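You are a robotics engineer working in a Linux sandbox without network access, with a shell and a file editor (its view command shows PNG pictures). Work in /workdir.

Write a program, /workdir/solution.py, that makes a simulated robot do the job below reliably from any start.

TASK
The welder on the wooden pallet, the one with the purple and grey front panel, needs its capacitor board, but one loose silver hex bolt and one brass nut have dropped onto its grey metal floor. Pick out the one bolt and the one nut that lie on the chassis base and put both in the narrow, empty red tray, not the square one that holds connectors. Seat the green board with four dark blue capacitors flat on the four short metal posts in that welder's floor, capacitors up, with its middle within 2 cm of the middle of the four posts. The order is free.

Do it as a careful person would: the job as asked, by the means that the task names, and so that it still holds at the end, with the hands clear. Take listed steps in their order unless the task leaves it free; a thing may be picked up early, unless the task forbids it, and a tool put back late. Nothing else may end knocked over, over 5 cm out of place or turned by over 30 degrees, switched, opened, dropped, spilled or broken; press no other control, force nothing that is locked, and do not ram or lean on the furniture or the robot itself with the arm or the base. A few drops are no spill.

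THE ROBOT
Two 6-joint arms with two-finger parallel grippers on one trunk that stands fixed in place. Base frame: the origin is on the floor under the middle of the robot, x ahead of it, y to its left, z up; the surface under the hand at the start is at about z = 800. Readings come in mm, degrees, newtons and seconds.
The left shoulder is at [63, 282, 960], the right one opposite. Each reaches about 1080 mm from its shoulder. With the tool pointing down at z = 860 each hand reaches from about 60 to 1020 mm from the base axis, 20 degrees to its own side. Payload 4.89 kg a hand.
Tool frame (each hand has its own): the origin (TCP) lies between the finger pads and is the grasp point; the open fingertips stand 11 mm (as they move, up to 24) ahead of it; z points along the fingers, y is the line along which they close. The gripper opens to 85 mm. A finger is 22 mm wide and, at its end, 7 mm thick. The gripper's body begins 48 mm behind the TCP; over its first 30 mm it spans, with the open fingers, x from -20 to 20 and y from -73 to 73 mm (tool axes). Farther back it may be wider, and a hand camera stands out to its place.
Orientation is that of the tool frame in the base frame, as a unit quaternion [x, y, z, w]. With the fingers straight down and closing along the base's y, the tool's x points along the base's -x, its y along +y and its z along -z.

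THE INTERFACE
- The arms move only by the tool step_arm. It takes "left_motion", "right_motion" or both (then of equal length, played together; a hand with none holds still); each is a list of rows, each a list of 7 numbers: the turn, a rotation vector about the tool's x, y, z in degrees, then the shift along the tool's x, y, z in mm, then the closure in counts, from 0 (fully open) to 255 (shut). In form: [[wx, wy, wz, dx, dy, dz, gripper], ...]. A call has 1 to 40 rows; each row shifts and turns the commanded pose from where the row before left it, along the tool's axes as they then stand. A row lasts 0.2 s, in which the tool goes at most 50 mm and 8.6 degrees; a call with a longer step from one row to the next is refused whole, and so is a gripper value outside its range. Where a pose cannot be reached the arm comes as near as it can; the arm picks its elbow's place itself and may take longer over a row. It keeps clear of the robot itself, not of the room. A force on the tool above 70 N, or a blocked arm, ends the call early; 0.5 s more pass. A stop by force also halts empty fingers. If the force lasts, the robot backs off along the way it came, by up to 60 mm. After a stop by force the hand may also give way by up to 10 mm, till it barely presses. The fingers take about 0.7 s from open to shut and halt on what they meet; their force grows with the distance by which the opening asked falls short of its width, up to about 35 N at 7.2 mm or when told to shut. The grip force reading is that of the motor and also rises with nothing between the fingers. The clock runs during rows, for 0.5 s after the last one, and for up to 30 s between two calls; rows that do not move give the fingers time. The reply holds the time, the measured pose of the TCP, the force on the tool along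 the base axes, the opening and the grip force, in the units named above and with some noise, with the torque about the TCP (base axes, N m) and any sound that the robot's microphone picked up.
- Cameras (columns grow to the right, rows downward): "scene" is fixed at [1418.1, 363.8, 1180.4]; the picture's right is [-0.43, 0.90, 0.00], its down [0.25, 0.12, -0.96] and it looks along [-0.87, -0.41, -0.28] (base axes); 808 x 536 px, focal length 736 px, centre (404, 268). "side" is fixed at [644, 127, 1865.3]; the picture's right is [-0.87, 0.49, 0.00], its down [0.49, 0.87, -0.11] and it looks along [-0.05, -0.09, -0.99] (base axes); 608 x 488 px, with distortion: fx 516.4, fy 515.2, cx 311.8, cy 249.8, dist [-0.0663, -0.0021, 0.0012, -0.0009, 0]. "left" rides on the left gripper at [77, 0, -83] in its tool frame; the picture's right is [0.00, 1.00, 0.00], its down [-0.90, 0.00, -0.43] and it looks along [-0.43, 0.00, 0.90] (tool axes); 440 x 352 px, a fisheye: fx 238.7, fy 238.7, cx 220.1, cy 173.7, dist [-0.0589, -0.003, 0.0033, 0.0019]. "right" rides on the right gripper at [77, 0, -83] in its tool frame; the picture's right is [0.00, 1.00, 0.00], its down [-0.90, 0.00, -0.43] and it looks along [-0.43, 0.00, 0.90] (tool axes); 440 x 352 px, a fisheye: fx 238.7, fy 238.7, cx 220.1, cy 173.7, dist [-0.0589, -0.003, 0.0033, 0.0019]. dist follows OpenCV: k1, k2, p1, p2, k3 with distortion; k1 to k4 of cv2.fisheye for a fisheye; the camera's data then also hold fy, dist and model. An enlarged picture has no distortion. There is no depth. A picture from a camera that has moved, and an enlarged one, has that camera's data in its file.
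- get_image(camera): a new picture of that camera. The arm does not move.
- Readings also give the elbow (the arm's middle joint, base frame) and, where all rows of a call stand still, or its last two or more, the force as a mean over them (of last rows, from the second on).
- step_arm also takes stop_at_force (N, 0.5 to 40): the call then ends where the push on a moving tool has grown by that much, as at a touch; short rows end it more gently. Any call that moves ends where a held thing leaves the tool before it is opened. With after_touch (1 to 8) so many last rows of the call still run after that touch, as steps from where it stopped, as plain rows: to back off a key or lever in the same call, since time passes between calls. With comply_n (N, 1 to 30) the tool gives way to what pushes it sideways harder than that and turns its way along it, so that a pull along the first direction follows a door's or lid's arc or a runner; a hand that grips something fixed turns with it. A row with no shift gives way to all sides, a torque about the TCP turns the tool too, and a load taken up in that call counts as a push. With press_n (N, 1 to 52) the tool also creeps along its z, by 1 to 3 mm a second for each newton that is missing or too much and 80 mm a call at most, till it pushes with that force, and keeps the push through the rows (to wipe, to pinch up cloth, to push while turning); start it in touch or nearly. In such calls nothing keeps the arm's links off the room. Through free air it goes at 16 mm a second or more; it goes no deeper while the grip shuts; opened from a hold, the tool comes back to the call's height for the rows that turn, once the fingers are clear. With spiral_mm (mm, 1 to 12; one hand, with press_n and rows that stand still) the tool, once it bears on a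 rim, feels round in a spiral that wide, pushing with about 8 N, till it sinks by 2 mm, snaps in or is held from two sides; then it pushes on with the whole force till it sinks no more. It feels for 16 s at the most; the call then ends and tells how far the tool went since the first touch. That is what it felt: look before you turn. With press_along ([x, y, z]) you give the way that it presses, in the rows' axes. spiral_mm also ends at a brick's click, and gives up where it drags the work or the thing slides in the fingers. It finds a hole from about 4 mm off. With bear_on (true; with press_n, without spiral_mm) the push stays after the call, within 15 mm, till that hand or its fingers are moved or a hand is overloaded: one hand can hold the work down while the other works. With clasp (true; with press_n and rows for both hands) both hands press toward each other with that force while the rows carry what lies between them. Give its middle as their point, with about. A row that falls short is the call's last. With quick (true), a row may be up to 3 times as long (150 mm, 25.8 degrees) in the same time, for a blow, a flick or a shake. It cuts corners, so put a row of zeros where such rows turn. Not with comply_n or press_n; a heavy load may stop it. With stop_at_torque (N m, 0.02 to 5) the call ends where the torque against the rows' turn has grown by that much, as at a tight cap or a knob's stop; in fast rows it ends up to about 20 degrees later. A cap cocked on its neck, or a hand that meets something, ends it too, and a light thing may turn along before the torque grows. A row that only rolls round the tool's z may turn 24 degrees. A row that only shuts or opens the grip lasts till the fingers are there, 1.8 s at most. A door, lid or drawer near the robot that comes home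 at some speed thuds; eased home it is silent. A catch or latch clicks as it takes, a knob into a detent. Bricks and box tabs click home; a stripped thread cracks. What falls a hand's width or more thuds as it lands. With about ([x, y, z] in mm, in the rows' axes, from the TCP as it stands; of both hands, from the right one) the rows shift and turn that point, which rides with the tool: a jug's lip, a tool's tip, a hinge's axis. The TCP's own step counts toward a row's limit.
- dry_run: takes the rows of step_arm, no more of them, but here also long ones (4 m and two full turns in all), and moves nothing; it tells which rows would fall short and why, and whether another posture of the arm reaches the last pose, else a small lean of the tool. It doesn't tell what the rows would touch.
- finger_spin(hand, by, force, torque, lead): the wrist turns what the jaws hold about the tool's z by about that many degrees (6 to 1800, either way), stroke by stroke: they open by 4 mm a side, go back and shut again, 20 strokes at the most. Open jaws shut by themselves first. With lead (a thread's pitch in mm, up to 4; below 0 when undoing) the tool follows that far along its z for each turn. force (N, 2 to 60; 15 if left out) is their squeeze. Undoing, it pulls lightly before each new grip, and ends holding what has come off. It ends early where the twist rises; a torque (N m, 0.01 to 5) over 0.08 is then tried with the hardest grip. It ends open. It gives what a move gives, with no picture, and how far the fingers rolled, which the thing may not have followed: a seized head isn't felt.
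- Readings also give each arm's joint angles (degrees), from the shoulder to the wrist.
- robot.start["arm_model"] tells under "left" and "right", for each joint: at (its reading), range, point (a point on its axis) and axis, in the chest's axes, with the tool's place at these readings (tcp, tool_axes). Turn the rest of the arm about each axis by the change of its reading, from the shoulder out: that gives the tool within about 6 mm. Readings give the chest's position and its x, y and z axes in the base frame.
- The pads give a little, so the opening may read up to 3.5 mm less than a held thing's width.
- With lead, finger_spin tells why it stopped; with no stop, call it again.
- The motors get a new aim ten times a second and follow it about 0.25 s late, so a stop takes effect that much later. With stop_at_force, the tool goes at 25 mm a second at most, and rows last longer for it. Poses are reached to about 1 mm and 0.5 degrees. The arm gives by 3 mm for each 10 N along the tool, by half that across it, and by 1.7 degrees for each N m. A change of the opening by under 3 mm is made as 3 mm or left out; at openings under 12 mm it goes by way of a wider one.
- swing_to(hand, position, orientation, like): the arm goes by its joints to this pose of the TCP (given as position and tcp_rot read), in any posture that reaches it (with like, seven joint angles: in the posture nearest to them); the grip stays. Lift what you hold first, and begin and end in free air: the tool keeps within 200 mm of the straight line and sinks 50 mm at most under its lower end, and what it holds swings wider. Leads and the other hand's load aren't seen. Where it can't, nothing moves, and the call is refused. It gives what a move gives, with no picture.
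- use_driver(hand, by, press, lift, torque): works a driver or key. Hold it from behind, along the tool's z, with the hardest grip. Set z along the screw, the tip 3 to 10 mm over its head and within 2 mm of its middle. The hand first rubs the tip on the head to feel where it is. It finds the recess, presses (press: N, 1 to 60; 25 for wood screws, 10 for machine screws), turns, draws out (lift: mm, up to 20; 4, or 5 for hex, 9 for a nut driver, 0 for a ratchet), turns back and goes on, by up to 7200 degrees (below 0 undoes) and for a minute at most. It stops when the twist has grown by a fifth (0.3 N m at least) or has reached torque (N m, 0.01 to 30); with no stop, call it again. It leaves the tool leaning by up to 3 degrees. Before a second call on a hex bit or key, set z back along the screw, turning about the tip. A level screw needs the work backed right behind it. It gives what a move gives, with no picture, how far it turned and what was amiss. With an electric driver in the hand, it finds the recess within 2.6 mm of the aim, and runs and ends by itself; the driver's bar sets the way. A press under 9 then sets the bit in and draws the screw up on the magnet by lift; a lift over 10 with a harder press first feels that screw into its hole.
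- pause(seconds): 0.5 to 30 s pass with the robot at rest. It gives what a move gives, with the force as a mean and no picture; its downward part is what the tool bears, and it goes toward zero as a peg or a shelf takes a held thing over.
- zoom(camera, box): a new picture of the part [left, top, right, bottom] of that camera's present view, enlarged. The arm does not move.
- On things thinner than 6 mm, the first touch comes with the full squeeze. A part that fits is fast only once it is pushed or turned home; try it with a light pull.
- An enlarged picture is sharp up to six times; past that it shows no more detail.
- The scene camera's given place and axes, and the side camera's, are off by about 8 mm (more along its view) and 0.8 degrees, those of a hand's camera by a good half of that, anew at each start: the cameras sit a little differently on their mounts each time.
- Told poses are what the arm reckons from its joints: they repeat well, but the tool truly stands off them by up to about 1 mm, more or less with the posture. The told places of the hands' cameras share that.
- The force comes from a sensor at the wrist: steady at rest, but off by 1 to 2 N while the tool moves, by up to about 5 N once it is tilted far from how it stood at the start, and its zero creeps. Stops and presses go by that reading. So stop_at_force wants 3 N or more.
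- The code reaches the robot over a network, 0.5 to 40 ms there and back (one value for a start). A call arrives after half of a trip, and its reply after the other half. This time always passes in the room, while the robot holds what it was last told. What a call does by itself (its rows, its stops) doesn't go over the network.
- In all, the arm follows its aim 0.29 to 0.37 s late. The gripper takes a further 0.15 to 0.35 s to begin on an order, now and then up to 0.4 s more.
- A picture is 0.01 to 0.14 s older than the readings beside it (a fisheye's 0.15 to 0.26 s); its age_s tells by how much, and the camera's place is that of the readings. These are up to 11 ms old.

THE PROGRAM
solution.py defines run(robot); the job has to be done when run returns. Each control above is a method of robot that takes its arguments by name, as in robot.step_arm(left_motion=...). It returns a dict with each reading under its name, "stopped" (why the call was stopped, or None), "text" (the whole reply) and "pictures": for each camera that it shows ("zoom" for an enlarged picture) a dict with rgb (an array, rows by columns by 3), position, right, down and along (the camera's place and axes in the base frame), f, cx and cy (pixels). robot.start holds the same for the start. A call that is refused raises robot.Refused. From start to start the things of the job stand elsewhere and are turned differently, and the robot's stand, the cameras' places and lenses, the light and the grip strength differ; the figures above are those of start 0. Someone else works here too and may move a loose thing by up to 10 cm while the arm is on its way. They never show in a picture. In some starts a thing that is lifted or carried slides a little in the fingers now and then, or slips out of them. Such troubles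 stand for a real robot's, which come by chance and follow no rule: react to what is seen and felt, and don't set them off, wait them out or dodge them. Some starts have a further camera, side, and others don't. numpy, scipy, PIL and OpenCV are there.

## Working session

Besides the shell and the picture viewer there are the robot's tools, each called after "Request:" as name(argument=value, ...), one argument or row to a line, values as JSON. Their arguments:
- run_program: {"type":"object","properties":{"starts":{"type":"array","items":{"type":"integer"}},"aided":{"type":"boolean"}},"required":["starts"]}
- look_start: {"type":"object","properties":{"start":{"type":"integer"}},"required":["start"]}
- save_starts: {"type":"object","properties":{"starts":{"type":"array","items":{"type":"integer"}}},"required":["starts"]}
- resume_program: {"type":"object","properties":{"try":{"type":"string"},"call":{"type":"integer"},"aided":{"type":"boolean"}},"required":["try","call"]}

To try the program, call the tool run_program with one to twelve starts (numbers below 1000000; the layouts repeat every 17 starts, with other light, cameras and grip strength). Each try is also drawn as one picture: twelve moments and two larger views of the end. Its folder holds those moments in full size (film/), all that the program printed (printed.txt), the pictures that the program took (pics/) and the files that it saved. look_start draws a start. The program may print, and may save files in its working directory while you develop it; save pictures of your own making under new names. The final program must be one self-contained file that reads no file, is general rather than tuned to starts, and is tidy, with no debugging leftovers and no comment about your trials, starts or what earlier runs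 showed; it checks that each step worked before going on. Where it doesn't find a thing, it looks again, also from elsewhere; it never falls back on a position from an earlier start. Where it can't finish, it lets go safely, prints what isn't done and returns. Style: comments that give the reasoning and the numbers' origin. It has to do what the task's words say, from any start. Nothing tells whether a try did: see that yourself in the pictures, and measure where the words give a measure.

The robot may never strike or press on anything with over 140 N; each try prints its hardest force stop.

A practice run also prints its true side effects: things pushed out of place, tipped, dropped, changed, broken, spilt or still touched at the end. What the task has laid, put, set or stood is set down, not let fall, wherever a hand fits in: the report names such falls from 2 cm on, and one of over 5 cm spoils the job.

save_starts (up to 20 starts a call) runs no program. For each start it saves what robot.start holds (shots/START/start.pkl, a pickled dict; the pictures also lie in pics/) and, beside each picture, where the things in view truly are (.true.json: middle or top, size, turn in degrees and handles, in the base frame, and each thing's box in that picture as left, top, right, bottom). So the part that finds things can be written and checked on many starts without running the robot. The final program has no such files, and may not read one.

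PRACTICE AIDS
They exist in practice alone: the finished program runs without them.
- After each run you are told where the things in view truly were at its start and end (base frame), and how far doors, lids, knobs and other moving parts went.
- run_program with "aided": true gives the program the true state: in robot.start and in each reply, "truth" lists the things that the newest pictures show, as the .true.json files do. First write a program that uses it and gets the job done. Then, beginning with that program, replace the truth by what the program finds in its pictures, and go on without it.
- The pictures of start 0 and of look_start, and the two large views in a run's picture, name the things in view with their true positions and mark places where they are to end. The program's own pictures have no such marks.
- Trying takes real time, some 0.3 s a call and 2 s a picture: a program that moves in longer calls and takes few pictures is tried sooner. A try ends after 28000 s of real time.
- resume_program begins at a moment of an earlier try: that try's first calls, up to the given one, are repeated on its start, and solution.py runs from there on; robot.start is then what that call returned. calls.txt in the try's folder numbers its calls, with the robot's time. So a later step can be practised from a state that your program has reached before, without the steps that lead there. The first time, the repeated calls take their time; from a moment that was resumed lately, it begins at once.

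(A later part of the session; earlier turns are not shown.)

Request:
run_program(
  starts=[2,4,6,11,13,14,15,16],
)

```text
start 2: the program ran to its end; ended at 161 s after 81 calls; force stops 0; side effects: none; picture: runs/007_start2/film.png
truly, at the start (base frame, mm): hex bolt middle [897.0, -97.0, 814.0], turned -90.0 degrees; red bolt tray middle [639.0, 416.0, 811.0], turned -155.0 degrees; brass nut middle [906.0, -152.0, 813.0], turned -90.0 degrees; capacitor board middle [505.0, 88.0, 825.0], turned -90.0 degrees; welder chassis board standoffs top [911.0, -116.0, 820.0], turned -86.0 degrees; spare black air screwdriver middle [734.0, 326.0, 821.0], turned 0.0 degrees; current knob middle [887.0, -296.0, 960.0], turned to 0.0 degrees (shut -135.0, open 135.0); spade terminal middle [708.0, 112.0, 803.0], turned 134.0 degrees; driver bit middle [794.0, -214.0, 818.0], slid to 0.0 (shut 0.0, open 3.0); current twisted wires middle [920.0, -278.0, 1015.0]; screw dish middle [787.0, -136.0, 810.0], turned -90.0 degrees; left pallet stop middle [809.0, 217.0, 800.0], turned to -0.0 degrees (shut 0.0, open 175.0); current wire connector middle [919.0, -314.0, 1022.0], turned -105.0 degrees; lamp wire connector middle [944.0, -198.0, 1009.0], turned -113.0 degrees; lamp twisted wires middle [943.0, -232.0, 1002.0]; arc force twisted wires middle [953.0, -259.0, 1018.0]
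truly, at the end (base frame, mm): hex bolt middle [902.0, -98.0, 814.0], turned -97.0 degrees; red bolt tray middle [639.0, 416.0, 811.0], turned -155.0 degrees; brass nut middle [639.0, 393.0, 807.0], turned -43.0 degrees; capacitor board middle [505.0, 88.0, 825.0], turned -90.0 degrees; welder chassis board standoffs top [911.0, -118.0, 820.0], turned -86.0 degrees; first spare panel lamp wire connector middle [360.0, -738.0, 1009.0], turned -117.0 degrees; first spare panel lamp twisted wires middle [357.0, -772.0, 1002.0]; first spare panel arc force twisted wires middle [365.0, -800.0, 1018.0]; first spare panel current twisted wires middle [331.0, -816.0, 1015.0]; first spare panel current wire connector middle [327.0, -853.0, 1022.0], turned -109.0 degrees; first spare panel meter twisted wires middle [390.0, -860.0, 1044.0]; front panel middle [330.0, -812.0, 905.0], turned -90.0 degrees; bare chassis fan rotor middle [534.0, -776.0, 923.0], turned to -0.0 degrees (shut 0.0, open 360.0); spade terminal middle [709.0, 111.0, 803.0], turned 134.0 degrees; bare chassis middle [528.0, -910.0, 910.0], turned -90.0 degrees; spare black air screwdriver middle [734.0, 326.0, 821.0], turned 0.0 degrees
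truly, parts that move: current knob turns from -135 (shut) to 135 (open) degrees: 0 at the start, 0 to 0 on the way, 0 at the end; driver bit slides from 0 (shut) to 3 (open) mm: 0 at the start, 0 to 0 on the way, 0 at the end; left pallet stop turns from 0 (shut) to 175 (open) degrees: -0 at the start, -0 to -0 on the way, -0 at the end; fan rotor turns from 0 (shut) to 360 (open) degrees: -0 at the start, -0 to -0 on the way, -0 at the end; breaker toggle turns from -25 (shut) to 25 (open) degrees: -25 at the start, -25 to -25 on the way, -25 at the end; conveyor roller 11 turns from 0 (shut) to 360 (open) degrees: 0 at the start, 0 to 0 on the way, 0 at the end; bare chassis fan rotor turns from 0 (shut) to 360 (open) degrees: -0 at the start, -0 to -0 on the way, -0 at the end; bare chassis breaker toggle turns from -25 (shut) to 25 (open) degrees: -25 at the start, -25 to -25 on the way, -25 at the end
setback: the fingers missed the bolt
stopped: the arm fell short
not seen in its place: bolt, board

start 4: the program ran to its end; ended at 214 s after 113 calls; force stops 0; side effects: none; picture: runs/007_start4/film.png
truly, at the start (base frame, mm): hex bolt middle [947.0, -97.0, 814.0], turned -90.0 degrees; red bolt tray middle [553.0, 348.0, 811.0], turned 24.0 degrees; brass nut middle [956.0, -152.0, 813.0], turned -90.0 degrees; capacitor board middle [606.0, -84.0, 825.0], turned -90.0 degrees; welder chassis board standoffs top [961.0, -116.0, 820.0], turned -86.0 degrees; current knob middle [937.0, -296.0, 960.0], turned to 0.0 degrees (shut -135.0, open 135.0); driver bit middle [844.0, -214.0, 818.0], slid to 0.0 (shut 0.0, open 3.0); current twisted wires middle [970.0, -278.0, 1015.0]; connector housing middle [728.0, -436.0,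 808.0], turned -56.0 degrees; current wire connector middle [969.0, -314.0, 1022.0], turned -105.0 degrees; connector housing middle [762.0, -436.0, 808.0], turned 44.0 degrees; screw dish middle [837.0, -136.0, 810.0], turned -90.0 degrees; red connector tray middle [745.0, -452.0, 811.0], turned -88.0 degrees; connector housing middle [728.0, -470.0, 808.0], turned -25.0 degrees; lamp twisted wires middle [993.0, -232.0, 1002.0]; lamp wire connector middle [994.0, -198.0, 1009.0], turned -113.0 degrees
truly, at the end (base frame, mm): hex bolt middle [534.0, 355.0, 809.0], turned -49.0 degrees; red bolt tray middle [553.0, 348.0, 811.0], turned 24.0 degrees; brass nut middle [553.0, 323.0, 807.0], turned -40.0 degrees; capacitor board middle [961.0, -116.0, 845.0], turned -86.0 degrees; welder chassis board standoffs top [961.0, -116.0, 820.0], turned -86.0 degrees; hand brush middle [410.0, 770.0, 839.0], turned -86.0 degrees
truly, parts that move: current knob turns from -135 (shut) to 135 (open) degrees: 0 at the start, 0 to 0 on the way, 0 at the end; driver bit slides from 0 (shut) to 3 (open) mm: 0 at the start, 0 to 0 on the way, 0 at the end; breaker toggle turns from -25 (shut) to 25 (open) degrees: -25 at the start, -25 to -25 on the way, -25 at the end; left pallet stop turns from 0 (shut) to 175 (open) degrees: -0 at the start, -0 to -0 on the way, -0 at the end; fan rotor turns from 0 (shut) to 360 (open) degrees: -0 at the start, -0 to -0 on the way, -0 at the end
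nut and bolt are in the tray, the board is seated

start 6: the program ran to its end; ended at 203 s after 112 calls; force stops 0; side effects: none; picture: runs/007_start6/film.png
truly, at the start (base frame, mm): hex bolt middle [897.0, -47.0, 814.0], turned -90.0 degrees; red bolt tray middle [603.0, 374.0, 811.0], turned 145.0 degrees; brass nut middle [906.0, -102.0, 813.0], turned -90.0 degrees; capacitor board middle [540.0, -15.0, 825.0], turned -90.0 degrees; welder chassis board standoffs top [911.0, -66.0, 820.0], turned -86.0 degrees; spade terminal middle [708.0, 162.0, 803.0], turned 134.0 degrees; connector housing middle [678.0, -386.0, 808.0], turned -56.0 degrees; current knob middle [887.0, -246.0, 960.0], turned to 0.0 degrees (shut -135.0, open 135.0); connector housing middle [712.0, -386.0, 808.0], turned 44.0 degrees; red connector tray middle [695.0, -402.0, 811.0], turned -88.0 degrees; connector housing middle [678.0, -420.0, 808.0], turned -25.0 degrees; driver bit middle [794.0, -164.0, 818.0], slid to 0.0 (shut 0.0, open 3.0); current wire connector middle [919.0, -264.0, 1022.0], turned -105.0 degrees; current twisted wires middle [920.0, -228.0, 1015.0]; connector housing middle [712.0, -420.0, 808.0], turned -60.0 degrees; red lead middle [789.0, 96.0, 817.0]
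truly, at the end (base frame, mm): hex bolt middle [583.0, 351.0, 808.0], turned -43.0 degrees; red bolt tray middle [603.0, 374.0, 811.0], turned 145.0 degrees; brass nut middle [609.0, 384.0, 807.0], turned -42.0 degrees; capacitor board middle [911.0, -65.0, 845.0], turned -86.0 degrees; welder chassis board standoffs top [911.0, -66.0, 820.0], turned -86.0 degrees; hand brush middle [360.0, 820.0, 839.0], turned -86.0 degrees; connector housing middle [678.0, -386.0, 808.0], turned -56.0 degrees; connector housing middle [678.0, -420.0, 808.0], turned -25.0 degrees; red connector tray middle [695.0, -402.0, 811.0], turned -88.0 degrees; connector housing middle [712.0, -386.0, 808.0], turned 44.0 degrees
truly, parts that move: current knob turns from -135 (shut) to 135 (open) degrees: 0 at the start, 0 to 0 on the way, 0 at the end; driver bit slides from 0 (shut) to 3 (open) mm: 0 at the start, 0 to 0 on the way, 0 at the end; fan rotor turns from 0 (shut) to 360 (open) degrees: -0 at the start, -0 to -0 on the way, 0 at the end; breaker toggle turns from -25 (shut) to 25 (open) degrees: -25 at the start, -25 to -25 on the way, -25 at the end; left pallet stop turns from 0 (shut) to 175 (open) degrees: -0 at the start, -0 to -0 on the way, -0 at the end; arc force knob turns from -135 (shut) to 135 (open) degrees: 0 at the start, 0 to 0 on the way, 0 at the end
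nut and bolt are in the tray, the board is seated

start 11: the program ran to its end; ended at 231 s after 128 calls; force stops 0; side effects: none; picture: runs/007_start11/film.png
truly, at the start (base frame, mm): hex bolt middle [897.0, -97.0, 814.0], turned -90.0 degrees; red bolt tray middle [495.0, 188.0, 811.0], turned 66.0 degrees; brass nut middle [906.0, -152.0, 813.0], turned -90.0 degrees; capacitor board middle [491.0, -2.0, 825.0], turned -90.0 degrees; welder chassis board standoffs top [911.0, -116.0, 820.0], turned -86.0 degrees; spare black air screwdriver middle [734.0, 326.0, 821.0], turned 0.0 degrees; spade terminal middle [708.0, 112.0, 803.0], turned 134.0 degrees; left pallet stop middle [809.0, 217.0, 800.0], turned to -0.0 degrees (shut 0.0, open 175.0); sleeved lead connector middle [712.0, 39.0, 803.0], turned 162.0 degrees; red lead middle [789.0, 46.0, 817.0]; connector housing middle [678.0, -436.0, 808.0], turned -56.0 degrees; fan rotor middle [905.0, 22.0, 923.0], turned to -0.0 degrees (shut 0.0, open 360.0); current knob middle [887.0, -296.0, 960.0], turned to 0.0 degrees (shut -135.0, open 135.0); driver bit middle [794.0, -214.0, 818.0], slid to 0.0 (shut 0.0, open 3.0); connector housing middle [712.0, -436.0, 808.0], turned 44.0 degrees; current twisted wires middle [920.0, -278.0, 1015.0]
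truly, at the end (base frame, mm): hex bolt middle [469.0, 187.0, 808.0], turned -39.0 degrees; red bolt tray middle [495.0, 188.0, 811.0], turned 66.0 degrees; brass nut middle [507.0, 175.0, 807.0], turned -44.0 degrees; capacitor board middle [909.0, -115.0, 845.0], turned -86.0 degrees; welder chassis board standoffs top [911.0, -116.0, 820.0], turned -86.0 degrees; hand brush middle [360.0, 770.0, 839.0], turned -86.0 degrees
truly, parts that move: left pallet stop turns from 0 (shut) to 175 (open) degrees: -0 at the start, -0 to -0 on the way, -0 at the end; fan rotor turns from 0 (shut) to 360 (open) degrees: -0 at the start, -0 to -0 on the way, -0 at the end; current knob turns from -135 (shut) to 135 (open) degrees: 0 at the start, 0 to 0 on the way, 0 at the end; driver bit slides from 0 (shut) to 3 (open) mm: 0 at the start, 0 to 0 on the way, 0 at the end; breaker toggle turns from -25 (shut) to 25 (open) degrees: -25 at the start, -25 to -25 on the way, -25 at the end; arc force knob turns from -135 (shut) to 135 (open) degrees: 0 at the start, 0 to 0 on the way, 0 at the end
setback: stopped in row 7 (right hand): the held thing left the tool; the commanded pose is now the measured one
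nut and bolt are in the tray, the board is seated

start 13: the program ran to its end; ended at 215 s after 120 calls; force stops 0; side effects: none; picture: runs/007_start13/film.png
truly, at the start (base frame, mm): hex bolt middle [847.0, -47.0, 814.0], turned -90.0 degrees; red bolt tray middle [578.0, 221.0, 811.0], turned 75.0 degrees; brass nut middle [856.0, -102.0, 813.0], turned -90.0 degrees; capacitor board middle [485.0, -44.0, 825.0], turned -90.0 degrees; welder chassis board standoffs top [861.0, -66.0, 820.0], turned -86.0 degrees; current knob middle [837.0, -246.0, 960.0], turned to 0.0 degrees (shut -135.0, open 135.0); current wire connector middle [869.0, -264.0, 1022.0], turned -105.0 degrees; connector housing middle [628.0, -386.0, 808.0], turned -56.0 degrees; connector housing middle [662.0, -386.0, 808.0], turned 44.0 degrees; red connector tray middle [645.0, -402.0, 811.0], turned -88.0 degrees; current twisted wires middle [870.0, -228.0, 1015.0]; connector housing middle [628.0, -420.0, 808.0], turned -25.0 degrees; connector housing middle [662.0, -420.0, 808.0], turned -60.0 degrees; driver direction switch middle [822.0, -327.0, 843.0], turned to 0.0 degrees (shut 0.0, open 90.0); right pallet stop middle [758.0, -367.0, 800.0], turned to -0.0 degrees (shut 0.0, open 175.0); air screwdriver middle [790.0, -281.0, 819.0], turned 23.0 degrees
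truly, at the end (base frame, mm): hex bolt middle [550.0, 216.0, 808.0], turned -43.0 degrees; red bolt tray middle [578.0, 221.0, 811.0], turned 75.0 degrees; brass nut middle [588.0, 210.0, 807.0], turned -47.0 degrees; capacitor board middle [861.0, -66.0, 845.0], turned -86.0 degrees; welder chassis board standoffs top [861.0, -66.0, 820.0], turned -86.0 degrees; hand brush middle [310.0, 820.0, 839.0], turned -86.0 degrees; current knob middle [837.0, -246.0, 960.0], turned to 0.0 degrees (shut -135.0, open 135.0); connector housing middle [628.0, -386.0, 808.0], turned -56.0 degrees; current wire connector middle [869.0, -264.0, 1022.0], turned -105.0 degrees; current twisted wires middle [870.0, -228.0, 1015.0]; connector housing middle [662.0, -386.0, 808.0], turned 44.0 degrees; red connector tray middle [645.0, -402.0, 811.0], turned -88.0 degrees; connector housing middle [628.0, -420.0, 808.0], turned -25.0 degrees; driver bit middle [741.0, -166.0, 818.0], slid to 0.0 (shut 0.0, open 3.0); connector housing middle [662.0, -420.0, 808.0], turned -60.0 degrees; lamp twisted wires middle [893.0, -182.0, 1002.0]
truly, parts that move: current knob turns from -135 (shut) to 135 (open) degrees: 0 at the start, 0 to 0 on the way, 0 at the end; driver direction switch turns from 0 (shut) to 90 (open) degrees: 0 at the start, 0 to 0 on the way, 0 at the end; right pallet stop turns from 0 (shut) to 175 (open) degrees: -0 at the start, -0 to -0 on the way, -0 at the end; driver bit slides from 0 (shut) to 3 (open) mm: 0 at the start, 0 to 0 on the way, 0 at the end; fan rotor turns from 0 (shut) to 360 (open) degrees: -0 at the start, -0 to -0 on the way, -0 at the end; breaker toggle turns from -25 (shut) to 25 (open) degrees: -25 at the start, -25 to -25 on the way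, -25 at the end; arc force knob turns from -135 (shut) to 135 (open) degrees: 0 at the start, 0 to 0 on the way, 0 at the end; left pallet stop turns from 0 (shut) to 175 (open) degrees: -0 at the start, -0 to -0 on the way, -0 at the end
setback: the board isn't where it was
nut and bolt are in the tray, the board is seated

start 14: the program ran to its end; ended at 206 s after 112 calls; force stops 0; side effects: none; picture: runs/007_start14/film.png
truly, at the start (base frame, mm): hex bolt middle [897.0, -147.0, 814.0], turned -90.0 degrees; red bolt tray middle [603.0, 288.0, 811.0], turned 13.0 degrees; brass nut middle [906.0, -202.0, 813.0], turned -90.0 degrees; capacitor board middle [562.0, -28.0, 825.0], turned -90.0 degrees; welder chassis board standoffs top [911.0, -166.0, 820.0], turned -86.0 degrees; driver bit middle [794.0, -264.0, 818.0], slid to 0.0 (shut 0.0, open 3.0); screw dish middle [787.0, -186.0, 810.0], turned -90.0 degrees; spare black air screwdriver middle [734.0, 276.0, 821.0], turned 0.0 degrees; connector housing middle [678.0, -486.0, 808.0], turned -56.0 degrees; spade terminal middle [708.0, 62.0, 803.0], turned 134.0 degrees; sleeved lead connector middle [712.0, -11.0, 803.0], turned 162.0 degrees; connector housing middle [712.0, -486.0, 808.0], turned 44.0 degrees; current twisted wires middle [920.0, -328.0, 1015.0]; red connector tray middle [695.0, -502.0, 811.0], turned -88.0 degrees; current wire connector middle [919.0, -364.0, 1022.0], turned -105.0 degrees; connector housing middle [678.0, -520.0, 808.0], turned -25.0 degrees
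truly, at the end (base frame, mm): hex bolt middle [591.0, 296.0, 808.0], turned -46.0 degrees; red bolt tray middle [603.0, 288.0, 811.0], turned 13.0 degrees; brass nut middle [602.0, 263.0, 807.0], turned -45.0 degrees; capacitor board middle [910.0, -166.0, 845.0], turned -86.0 degrees; welder chassis board standoffs top [911.0, -166.0, 820.0], turned -86.0 degrees; hand brush middle [360.0, 720.0, 839.0], turned -86.0 degrees
truly, parts that move: driver bit slides from 0 (shut) to 3 (open) mm: 0 at the start, 0 to 0 on the way, 0 at the end; left pallet stop turns from 0 (shut) to 175 (open) degrees: -0 at the start, -0 to -0 on the way, -0 at the end; fan rotor turns from 0 (shut) to 360 (open) degrees: -0 at the start, -0 to -0 on the way, -0 at the end; breaker toggle turns from -25 (shut) to 25 (open) degrees: -25 at the start, -25 to -25 on the way, -25 at the end
nut and bolt are in the tray, the board is seated

start 15: the program ran to its end; ended at 209 s after 113 calls; force stops 0; side effects: none; picture: runs/007_start15/film.png
truly, at the start (base frame, mm): hex bolt middle [847.0, -97.0, 814.0], turned -90.0 degrees; red bolt tray middle [447.0, 314.0, 811.0], turned -53.0 degrees; brass nut middle [856.0, -152.0, 813.0], turned -90.0 degrees; capacitor board middle [350.0, -8.0, 825.0], turned -90.0 degrees; welder chassis board standoffs top [861.0, -116.0, 820.0], turned -86.0 degrees; spade terminal middle [658.0, 112.0, 803.0], turned 134.0 degrees; sleeved lead connector middle [662.0, 40.0, 803.0], turned 162.0 degrees; current twisted wires middle [870.0, -278.0, 1015.0]; current knob middle [837.0, -296.0, 960.0], turned to 0.0 degrees (shut -135.0, open 135.0); spare black air screwdriver middle [684.0, 326.0, 821.0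], turned 0.0 degrees; current wire connector middle [869.0, -314.0, 1022.0], turned -105.0 degrees; lamp wire connector middle [895.0, -198.0, 1009.0], turned -113.0 degrees; driver bit middle [744.0, -214.0, 818.0], slid to 0.0 (shut 0.0, open 3.0); lamp twisted wires middle [893.0, -232.0, 1002.0]; left pallet stop middle [758.0, 217.0, 800.0], turned to -0.0 degrees (shut 0.0, open 175.0); screw dish middle [737.0, -136.0, 810.0], turned -90.0 degrees
truly, at the end (base frame, mm): hex bolt middle [424.0, 292.0, 808.0], turned -34.0 degrees; red bolt tray middle [447.0, 314.0, 811.0], turned -53.0 degrees; brass nut middle [457.0, 319.0, 807.0], turned -36.0 degrees; capacitor board middle [861.0, -116.0, 845.0], turned -86.0 degrees; welder chassis board standoffs top [861.0, -116.0, 820.0], turned -86.0 degrees; hand brush middle [310.0, 770.0, 839.0], turned -86.0 degrees; current knob middle [837.0, -296.0, 960.0], turned to 0.0 degrees (shut -135.0, open 135.0); current twisted wires middle [870.0, -278.0, 1015.0]; current wire connector middle [869.0, -314.0, 1022.0], turned -105.0 degrees; driver bit middle [741.0, -216.0, 818.0], slid to 0.0 (shut 0.0, open 3.0); connector housing middle [628.0, -436.0, 808.0], turned -56.0 degrees; screw dish middle [737.0, -136.0, 810.0], turned -90.0 degrees; lamp wire connector middle [895.0, -198.0, 1009.0], turned -113.0 degrees; lamp twisted wires middle [893.0, -232.0, 1002.0]; connector housing middle [662.0, -436.0, 808.0], turned 44.0 degrees; arc force twisted wires middle [904.0, -259.0, 1018.0]
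truly, parts that move: current knob turns from -135 (shut) to 135 (open) degrees: 0 at the start, 0 to 0 on the way, 0 at the end; driver bit slides from 0 (shut) to 3 (open) mm: 0 at the start, 0 to 0 on the way, 0 at the end; left pallet stop turns from 0 (shut) to 175 (open) degrees: -0 at the start, -0 to -0 on the way, -0 at the end; fan rotor turns from 0 (shut) to 360 (open) degrees: -0 at the start, -0 to -0 on the way, -0 at the end; arc force knob turns from -135 (shut) to 135 (open) degrees: 0 at the start, 0 to 0 on the way, 0 at the end; breaker toggle turns from -25 (shut) to 25 (open) degrees: -25 at the start, -25 to -25 on the way, -25 at the end
nut and bolt are in the tray, the board is seated

start 16: the program ran to its end; ended at 200 s after 112 calls; force stops 0; side effects: none; picture: runs/007_start16/film.png
truly, at the start (base frame, mm): hex bolt middle [897.0, -97.0, 814.0], turned -90.0 degrees; red bolt tray middle [592.0, 320.0, 811.0], turned -153.0 degrees; brass nut middle [906.0, -152.0, 813.0], turned -90.0 degrees; capacitor board middle [522.0, -57.0, 825.0], turned -90.0 degrees; welder chassis board standoffs top [911.0, -116.0, 820.0], turned -86.0 degrees; driver bit middle [794.0, -214.0, 818.0], slid to 0.0 (shut 0.0, open 3.0); spade terminal middle [708.0, 112.0, 803.0], turned 134.0 degrees; connector housing middle [678.0, -436.0, 808.0], turned -56.0 degrees; screw dish middle [787.0, -136.0, 810.0], turned -90.0 degrees; spare black air screwdriver middle [734.0, 326.0, 821.0], turned 0.0 degrees; current knob middle [887.0, -296.0, 960.0], turned to 0.0 degrees (shut -135.0, open 135.0); connector housing middle [712.0, -436.0, 808.0], turned 44.0 degrees; red connector tray middle [695.0, -452.0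, 811.0], turned -88.0 degrees; sleeved lead connector middle [712.0, 39.0, 803.0], turned 162.0 degrees; connector housing middle [678.0, -470.0, 808.0], turned -25.0 degrees; current twisted wires middle [920.0, -278.0, 1015.0]
truly, at the end (base frame, mm): hex bolt middle [572.0, 326.0, 808.0], turned -43.0 degrees; red bolt tray middle [591.0, 320.0, 811.0], turned -152.0 degrees; brass nut middle [593.0, 297.0, 807.0], turned -43.0 degrees; capacitor board middle [910.0, -115.0, 845.0], turned -87.0 degrees; welder chassis board standoffs top [911.0, -116.0, 820.0], turned -86.0 degrees; hand brush middle [360.0, 770.0, 839.0], turned -86.0 degrees
truly, parts that move: driver bit slides from 0 (shut) to 3 (open) mm: 0 at the start, 0 to 0 on the way, 0 at the end; current knob turns from -135 (shut) to 135 (open) degrees: 0 at the start, 0 to 0 on the way, 0 at the end; fan rotor turns from 0 (shut) to 360 (open) degrees: -0 at the start, -0 to -0 on the way, -0 at the end; breaker toggle turns from -25 (shut) to 25 (open) degrees: -25 at the start, -25 to -25 on the way, -25 at the end; left pallet stop turns from 0 (shut) to 175 (open) degrees: -0 at the start, -0 to -0 on the way, -0 at the end; arc force knob turns from -135 (shut) to 135 (open) degrees: 0 at the start, 0 to 0 on the way, 0 at the end
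nut and bolt are in the tray, the board is seated
```

```bash
cd /workdir; grep -n "pick ( bolt" runs/007_start2/trace.txt; sed -n '/pick ( bolt/,$p' runs/007_start2/trace.txt | cut -c1-330; echo; grep -B8 -A22 '!!' runs/007_start11/trace.txt | cut -c1-230 | head -60; echo; grep -B6 -A8 '!!' runs/007_start13/trace.txt | cut -c1-200 | head -30
```

```text
105: 130.5  > pick ( bolt P([900.7 -97.4 816.4] y-0.0 t0.0))
 130.5  > pick ( bolt P([900.7 -97.4 816.4] y-0.0 t0.0))
 134.9    step l 18  P([852.9 -96.9 926. ] y0.6 t154.2) tipz 911.3 w 85.2 F [-0.1, 0.8, 0.6]  
 136.5    step l 1  P([852.9 -96.9 926.1] y0.6 t154.2) tipz 900.2 w 32.8 F [-0.4, 0.5, 0.5]  
 138.2    step l 5  P([872.8 -98.  885.8] y0.0 t153.8) tipz 859.9 w 32.8 F [-0.5, 0.8, 1.0]  
 138.2    look 23
 138.2    find_shape ( bolt [900.7 -97.4 810. ] 20) -> P([900.7 -97.1 816.4] y-0.0 t0.0) 0.65 0.66
 140.0    step l 4  P([888.6 -97.4 851.4] y0.6 t153.6) tipz 825.5 w 32.8 F [-0.1, 0.9, 0.9]  
 140.0    look 24
 140.0    find_shape ( bolt [900.7 -97.1 810. ] 20) -> P([900.4 -97.4 816.4] y-0.0 t0.0) 0.64 0.64
 141.6    step l 3  P([895.9 -97.4 849.9] y0.6 t154.5) tipz 824.0 w 32.8 F [-0.3, 0.9, 0.7]  
 144.8    step l 14 {'stop_at_force': 4} P([896.  -97.3 836. ] y0.2 t154.1) tipz 810.1 w 32.8 F [0.1, 0.5, 1.7] stopped in row 13 (left hand): the force on the tool changed by as much as was asked; the commanded pose now l 
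 147.1    step l 3  P([895.9 -97.1 838.2] y0.3 t154.1) tipz 812.3 w 32.8 F [-0.2, 0.7, 0.8]  
 148.7    step l 1  P([896.  -97.  842.9] y0.2 t153.8) tipz 816.3 w 0.0 F [-1.6, 2.4, 7.6]  
 150.6    step l 1  P([895.9 -96.9 843. ] y0.2 t153.8) tipz 817.1 w 32.8 F [0.2, 0.7, 0.9]  
 150.6    !! pick Setback('the fingers missed the bolt')
 150.6  > let_go ()
 153.2    step l 10  P([855.8 -97.7 919.9] y0.2 t153.8) tipz 894.0 w 32.8 F [0.0, 0.9, 0.4]  
 153.2    !! let_go Setback('the arm fell short')
 153.2  > let_go ()
 154.5    step l 3  P([853.7 -97.4 924.9] y0.2 t153.8) tipz 899.0 w 32.8 F [0.2, 0.6, 0.8]  
 156.1    step l 1  P([853.7 -97.4 924.8] y0.2 t153.8) tipz 909.9 w 84.8 F [0.0, 0.6, 0.6]  
 161.2  step l 22  P([ 481.   219.9 1150.9] y-0.1 t179.9) tipz 1139.7 w 84.8 F [0.3, -0.3, 0.3]  

 149.7      look 24
 149.7      find_board ( P([490.5  -2.7 800.6] y0.1 t0.3) 20) -> P([491.4  -2.5 800.4] y0.1 t0.1) share 0.88 0.79
 152.1      step r 8 {'stop_at_force': 8} P([503.3  18.8 841.6] y-0.0 t164.9) tipz 827.9 w 84.8 F [0.3, -0.6, 0.5]  
 153.3      look 25
 153.3      find_board ( P([491.4  -2.5 800.4] y0.1 t0.1) 20) -> P([491.4  -2.5 799.8] y0.1 t0.4) share 0.94 0.71
 155.4      step r 1  P([503.   18.7 841.7] y-0.0 t165.3) tipz 821.6 w 64.8 F [0.4, 0.2, 0.5]  
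 155.4    > carry_board ( P([491.4  -2.5 842. ] y0.1 t0.0) 10)
 157.2      step r 7  P([502.6  18.8 884.3] y-0.0 t164.7) tipz 861.8 w 54.4 F [0.4, 0.0, 0.4] stopped in row 7 (right hand): the held thing left the tool; the commanded pose is now the measured one 
 157.2      !! carry_board Setback('stopped in row 7 (right hand): the held thing left the tool; the commanded pose is now the measured one')
 157.2    !! seat_board Setback('stopped in row 7 (right hand): the held thing left the tool; the commanded pose is now the measured one')
 157.2  > let_go ()
 159.3    step r 45 {'stop_at_force': 4.5} P([502.4  18.8 876.8] y-0.0 t164.6) tipz 850.5 w 0.0 F [0.4, 0.3, 0.8] stopped in row 8 (right hand): the force on the tool changed by as much as was asked; the commanded pose now l 
 161.8    step r 1  P([502.3  18.8 877.1] y-0.0 t164.7) tipz 850.6 w 12.1 F [-0.2, -0.1, 1.6]  
 163.9    step r 7  P([489.3  18.8 924.5] y-0.0 t164.6) tipz 898.0 w 12.1 F [0.2, -0.5, 0.4]  
 165.8    step r 1  P([489.4  18.8 924.5] y-0.0 t164.6) tipz 911.0 w 85.2 F [0.4, -0.4, 0.2]  
 165.8  > seat_board ()
 165.8    > locate_board ()
 168.6      step r 10  P([457.2 -32.  942.3] y37.1 t174.9) tipz 930.4 w 85.2 F [0.3, -0.3, -0.5]  
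 168.6      look 26
 168.6      find_board ( P([491.5  -2.4 800. ] y0.1 t0.0) 110) -> P([496.8  -2.1 800.9] y-3.4 t0.5) share 0.81 0.82
 168.6    is_seated () -> False 
 168.6    > take_board ()
 171.4      step r 10  P([486.9  19.2 925.3] y-3.7 t164.6) tipz 911.8 w 85.2 F [-0.4, -0.6, 0.4]  
 171.4      look 27
 171.4      find_board ( P([496.8  -2.1 800.9] y-3.4 t0.5) 20) -> P([496.7  -2.  800.7] y-3.6 t0.3) share 0.85 0.71
 173.3      step r 5  P([500.3  19.3 876.5] y-3.6 t165.5) tipz 863.1 w 85.2 F [0.2, -0.8, 1.0]  
 173.3      look 28
 173.3      find_board ( P([496.7  -2.  800.7] y-3.6 t0.3) 20) -> P([496.9  -1.7 800.4] y-3.7 t0.1) share 0.89 0.74
 175.8      step r 8 {'stop_at_force': 8} P([511.3  18.6 841.6] y-3.5 t164.8) tipz 828.1 w 85.2 F [0.1, -0.2, 0.3]  
 176.9      look 29
 176.9      find_board ( P([496.9  -1.7 800.4] y-3.7 t0.1) 20) -> P([497.6  -1.9 800. ] y-3.5 t0.3) share 0.93 0.72
 179.2      step r 1  P([511.   18.6 841.8] y-3.6 t164.9) tipz 821.8 w 65.3 F [-0.9, -0.2, 0.2]  

 145.0      step r 10  P([472.9 -24.5 925.2] y0.4 t164.5) tipz 911.6 w 85.1 F [0.8, -0.2, -0.3]  
 145.0      look 23
 145.0      find_board ( P([484.1 -44.4 801.5] y0.4 t0.7) 20) -> P([483.9 -44.5 802. ] y0.4 t0.3) share 0.88 0.76
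 146.8      step r 5  P([486.2 -22.8 877.7] y0.4 t164.8) tipz 864.2 w 85.1 F [0.8, 0.6, -0.4]  
 146.8      look 24
 146.8      find_board ( P([483.9 -44.5 802. ] y0.4 t0.3) 20) -> None 0.21 0.34 0.27
 146.8      !! take_board Setback("the board isn't where it was")
 146.8    !! seat_board Setback("the board isn't where it was")
 146.8  > let_go ()
 153.4    step r 7  P([473.3 -23.3 925.2] y0.4 t164.8) tipz 911.7 w 85.1 F [1.3, 0.3, -0.9]  
 154.3    step r 1  P([473.4 -23.3 925. ] y0.4 t164.8) tipz 911.5 w 85.1 F [1.3, 0.4, -0.9]  
 154.3  > seat_board ()
 154.3    > locate_board ()
 157.0      step r 10  P([440.3 -70.1 955.5] y34.2 t175.0) tipz 943.5 w 85.1 F [0.9, 0.1, -0.2]  
 157.0      look 25
 157.0      find_board ( P([483.9 -44.5 800. ] y0.4 t0.0) 110) -> P([557.4 -81.8 801.5] y-4.9 t0.1) share 0.87 0.51
```

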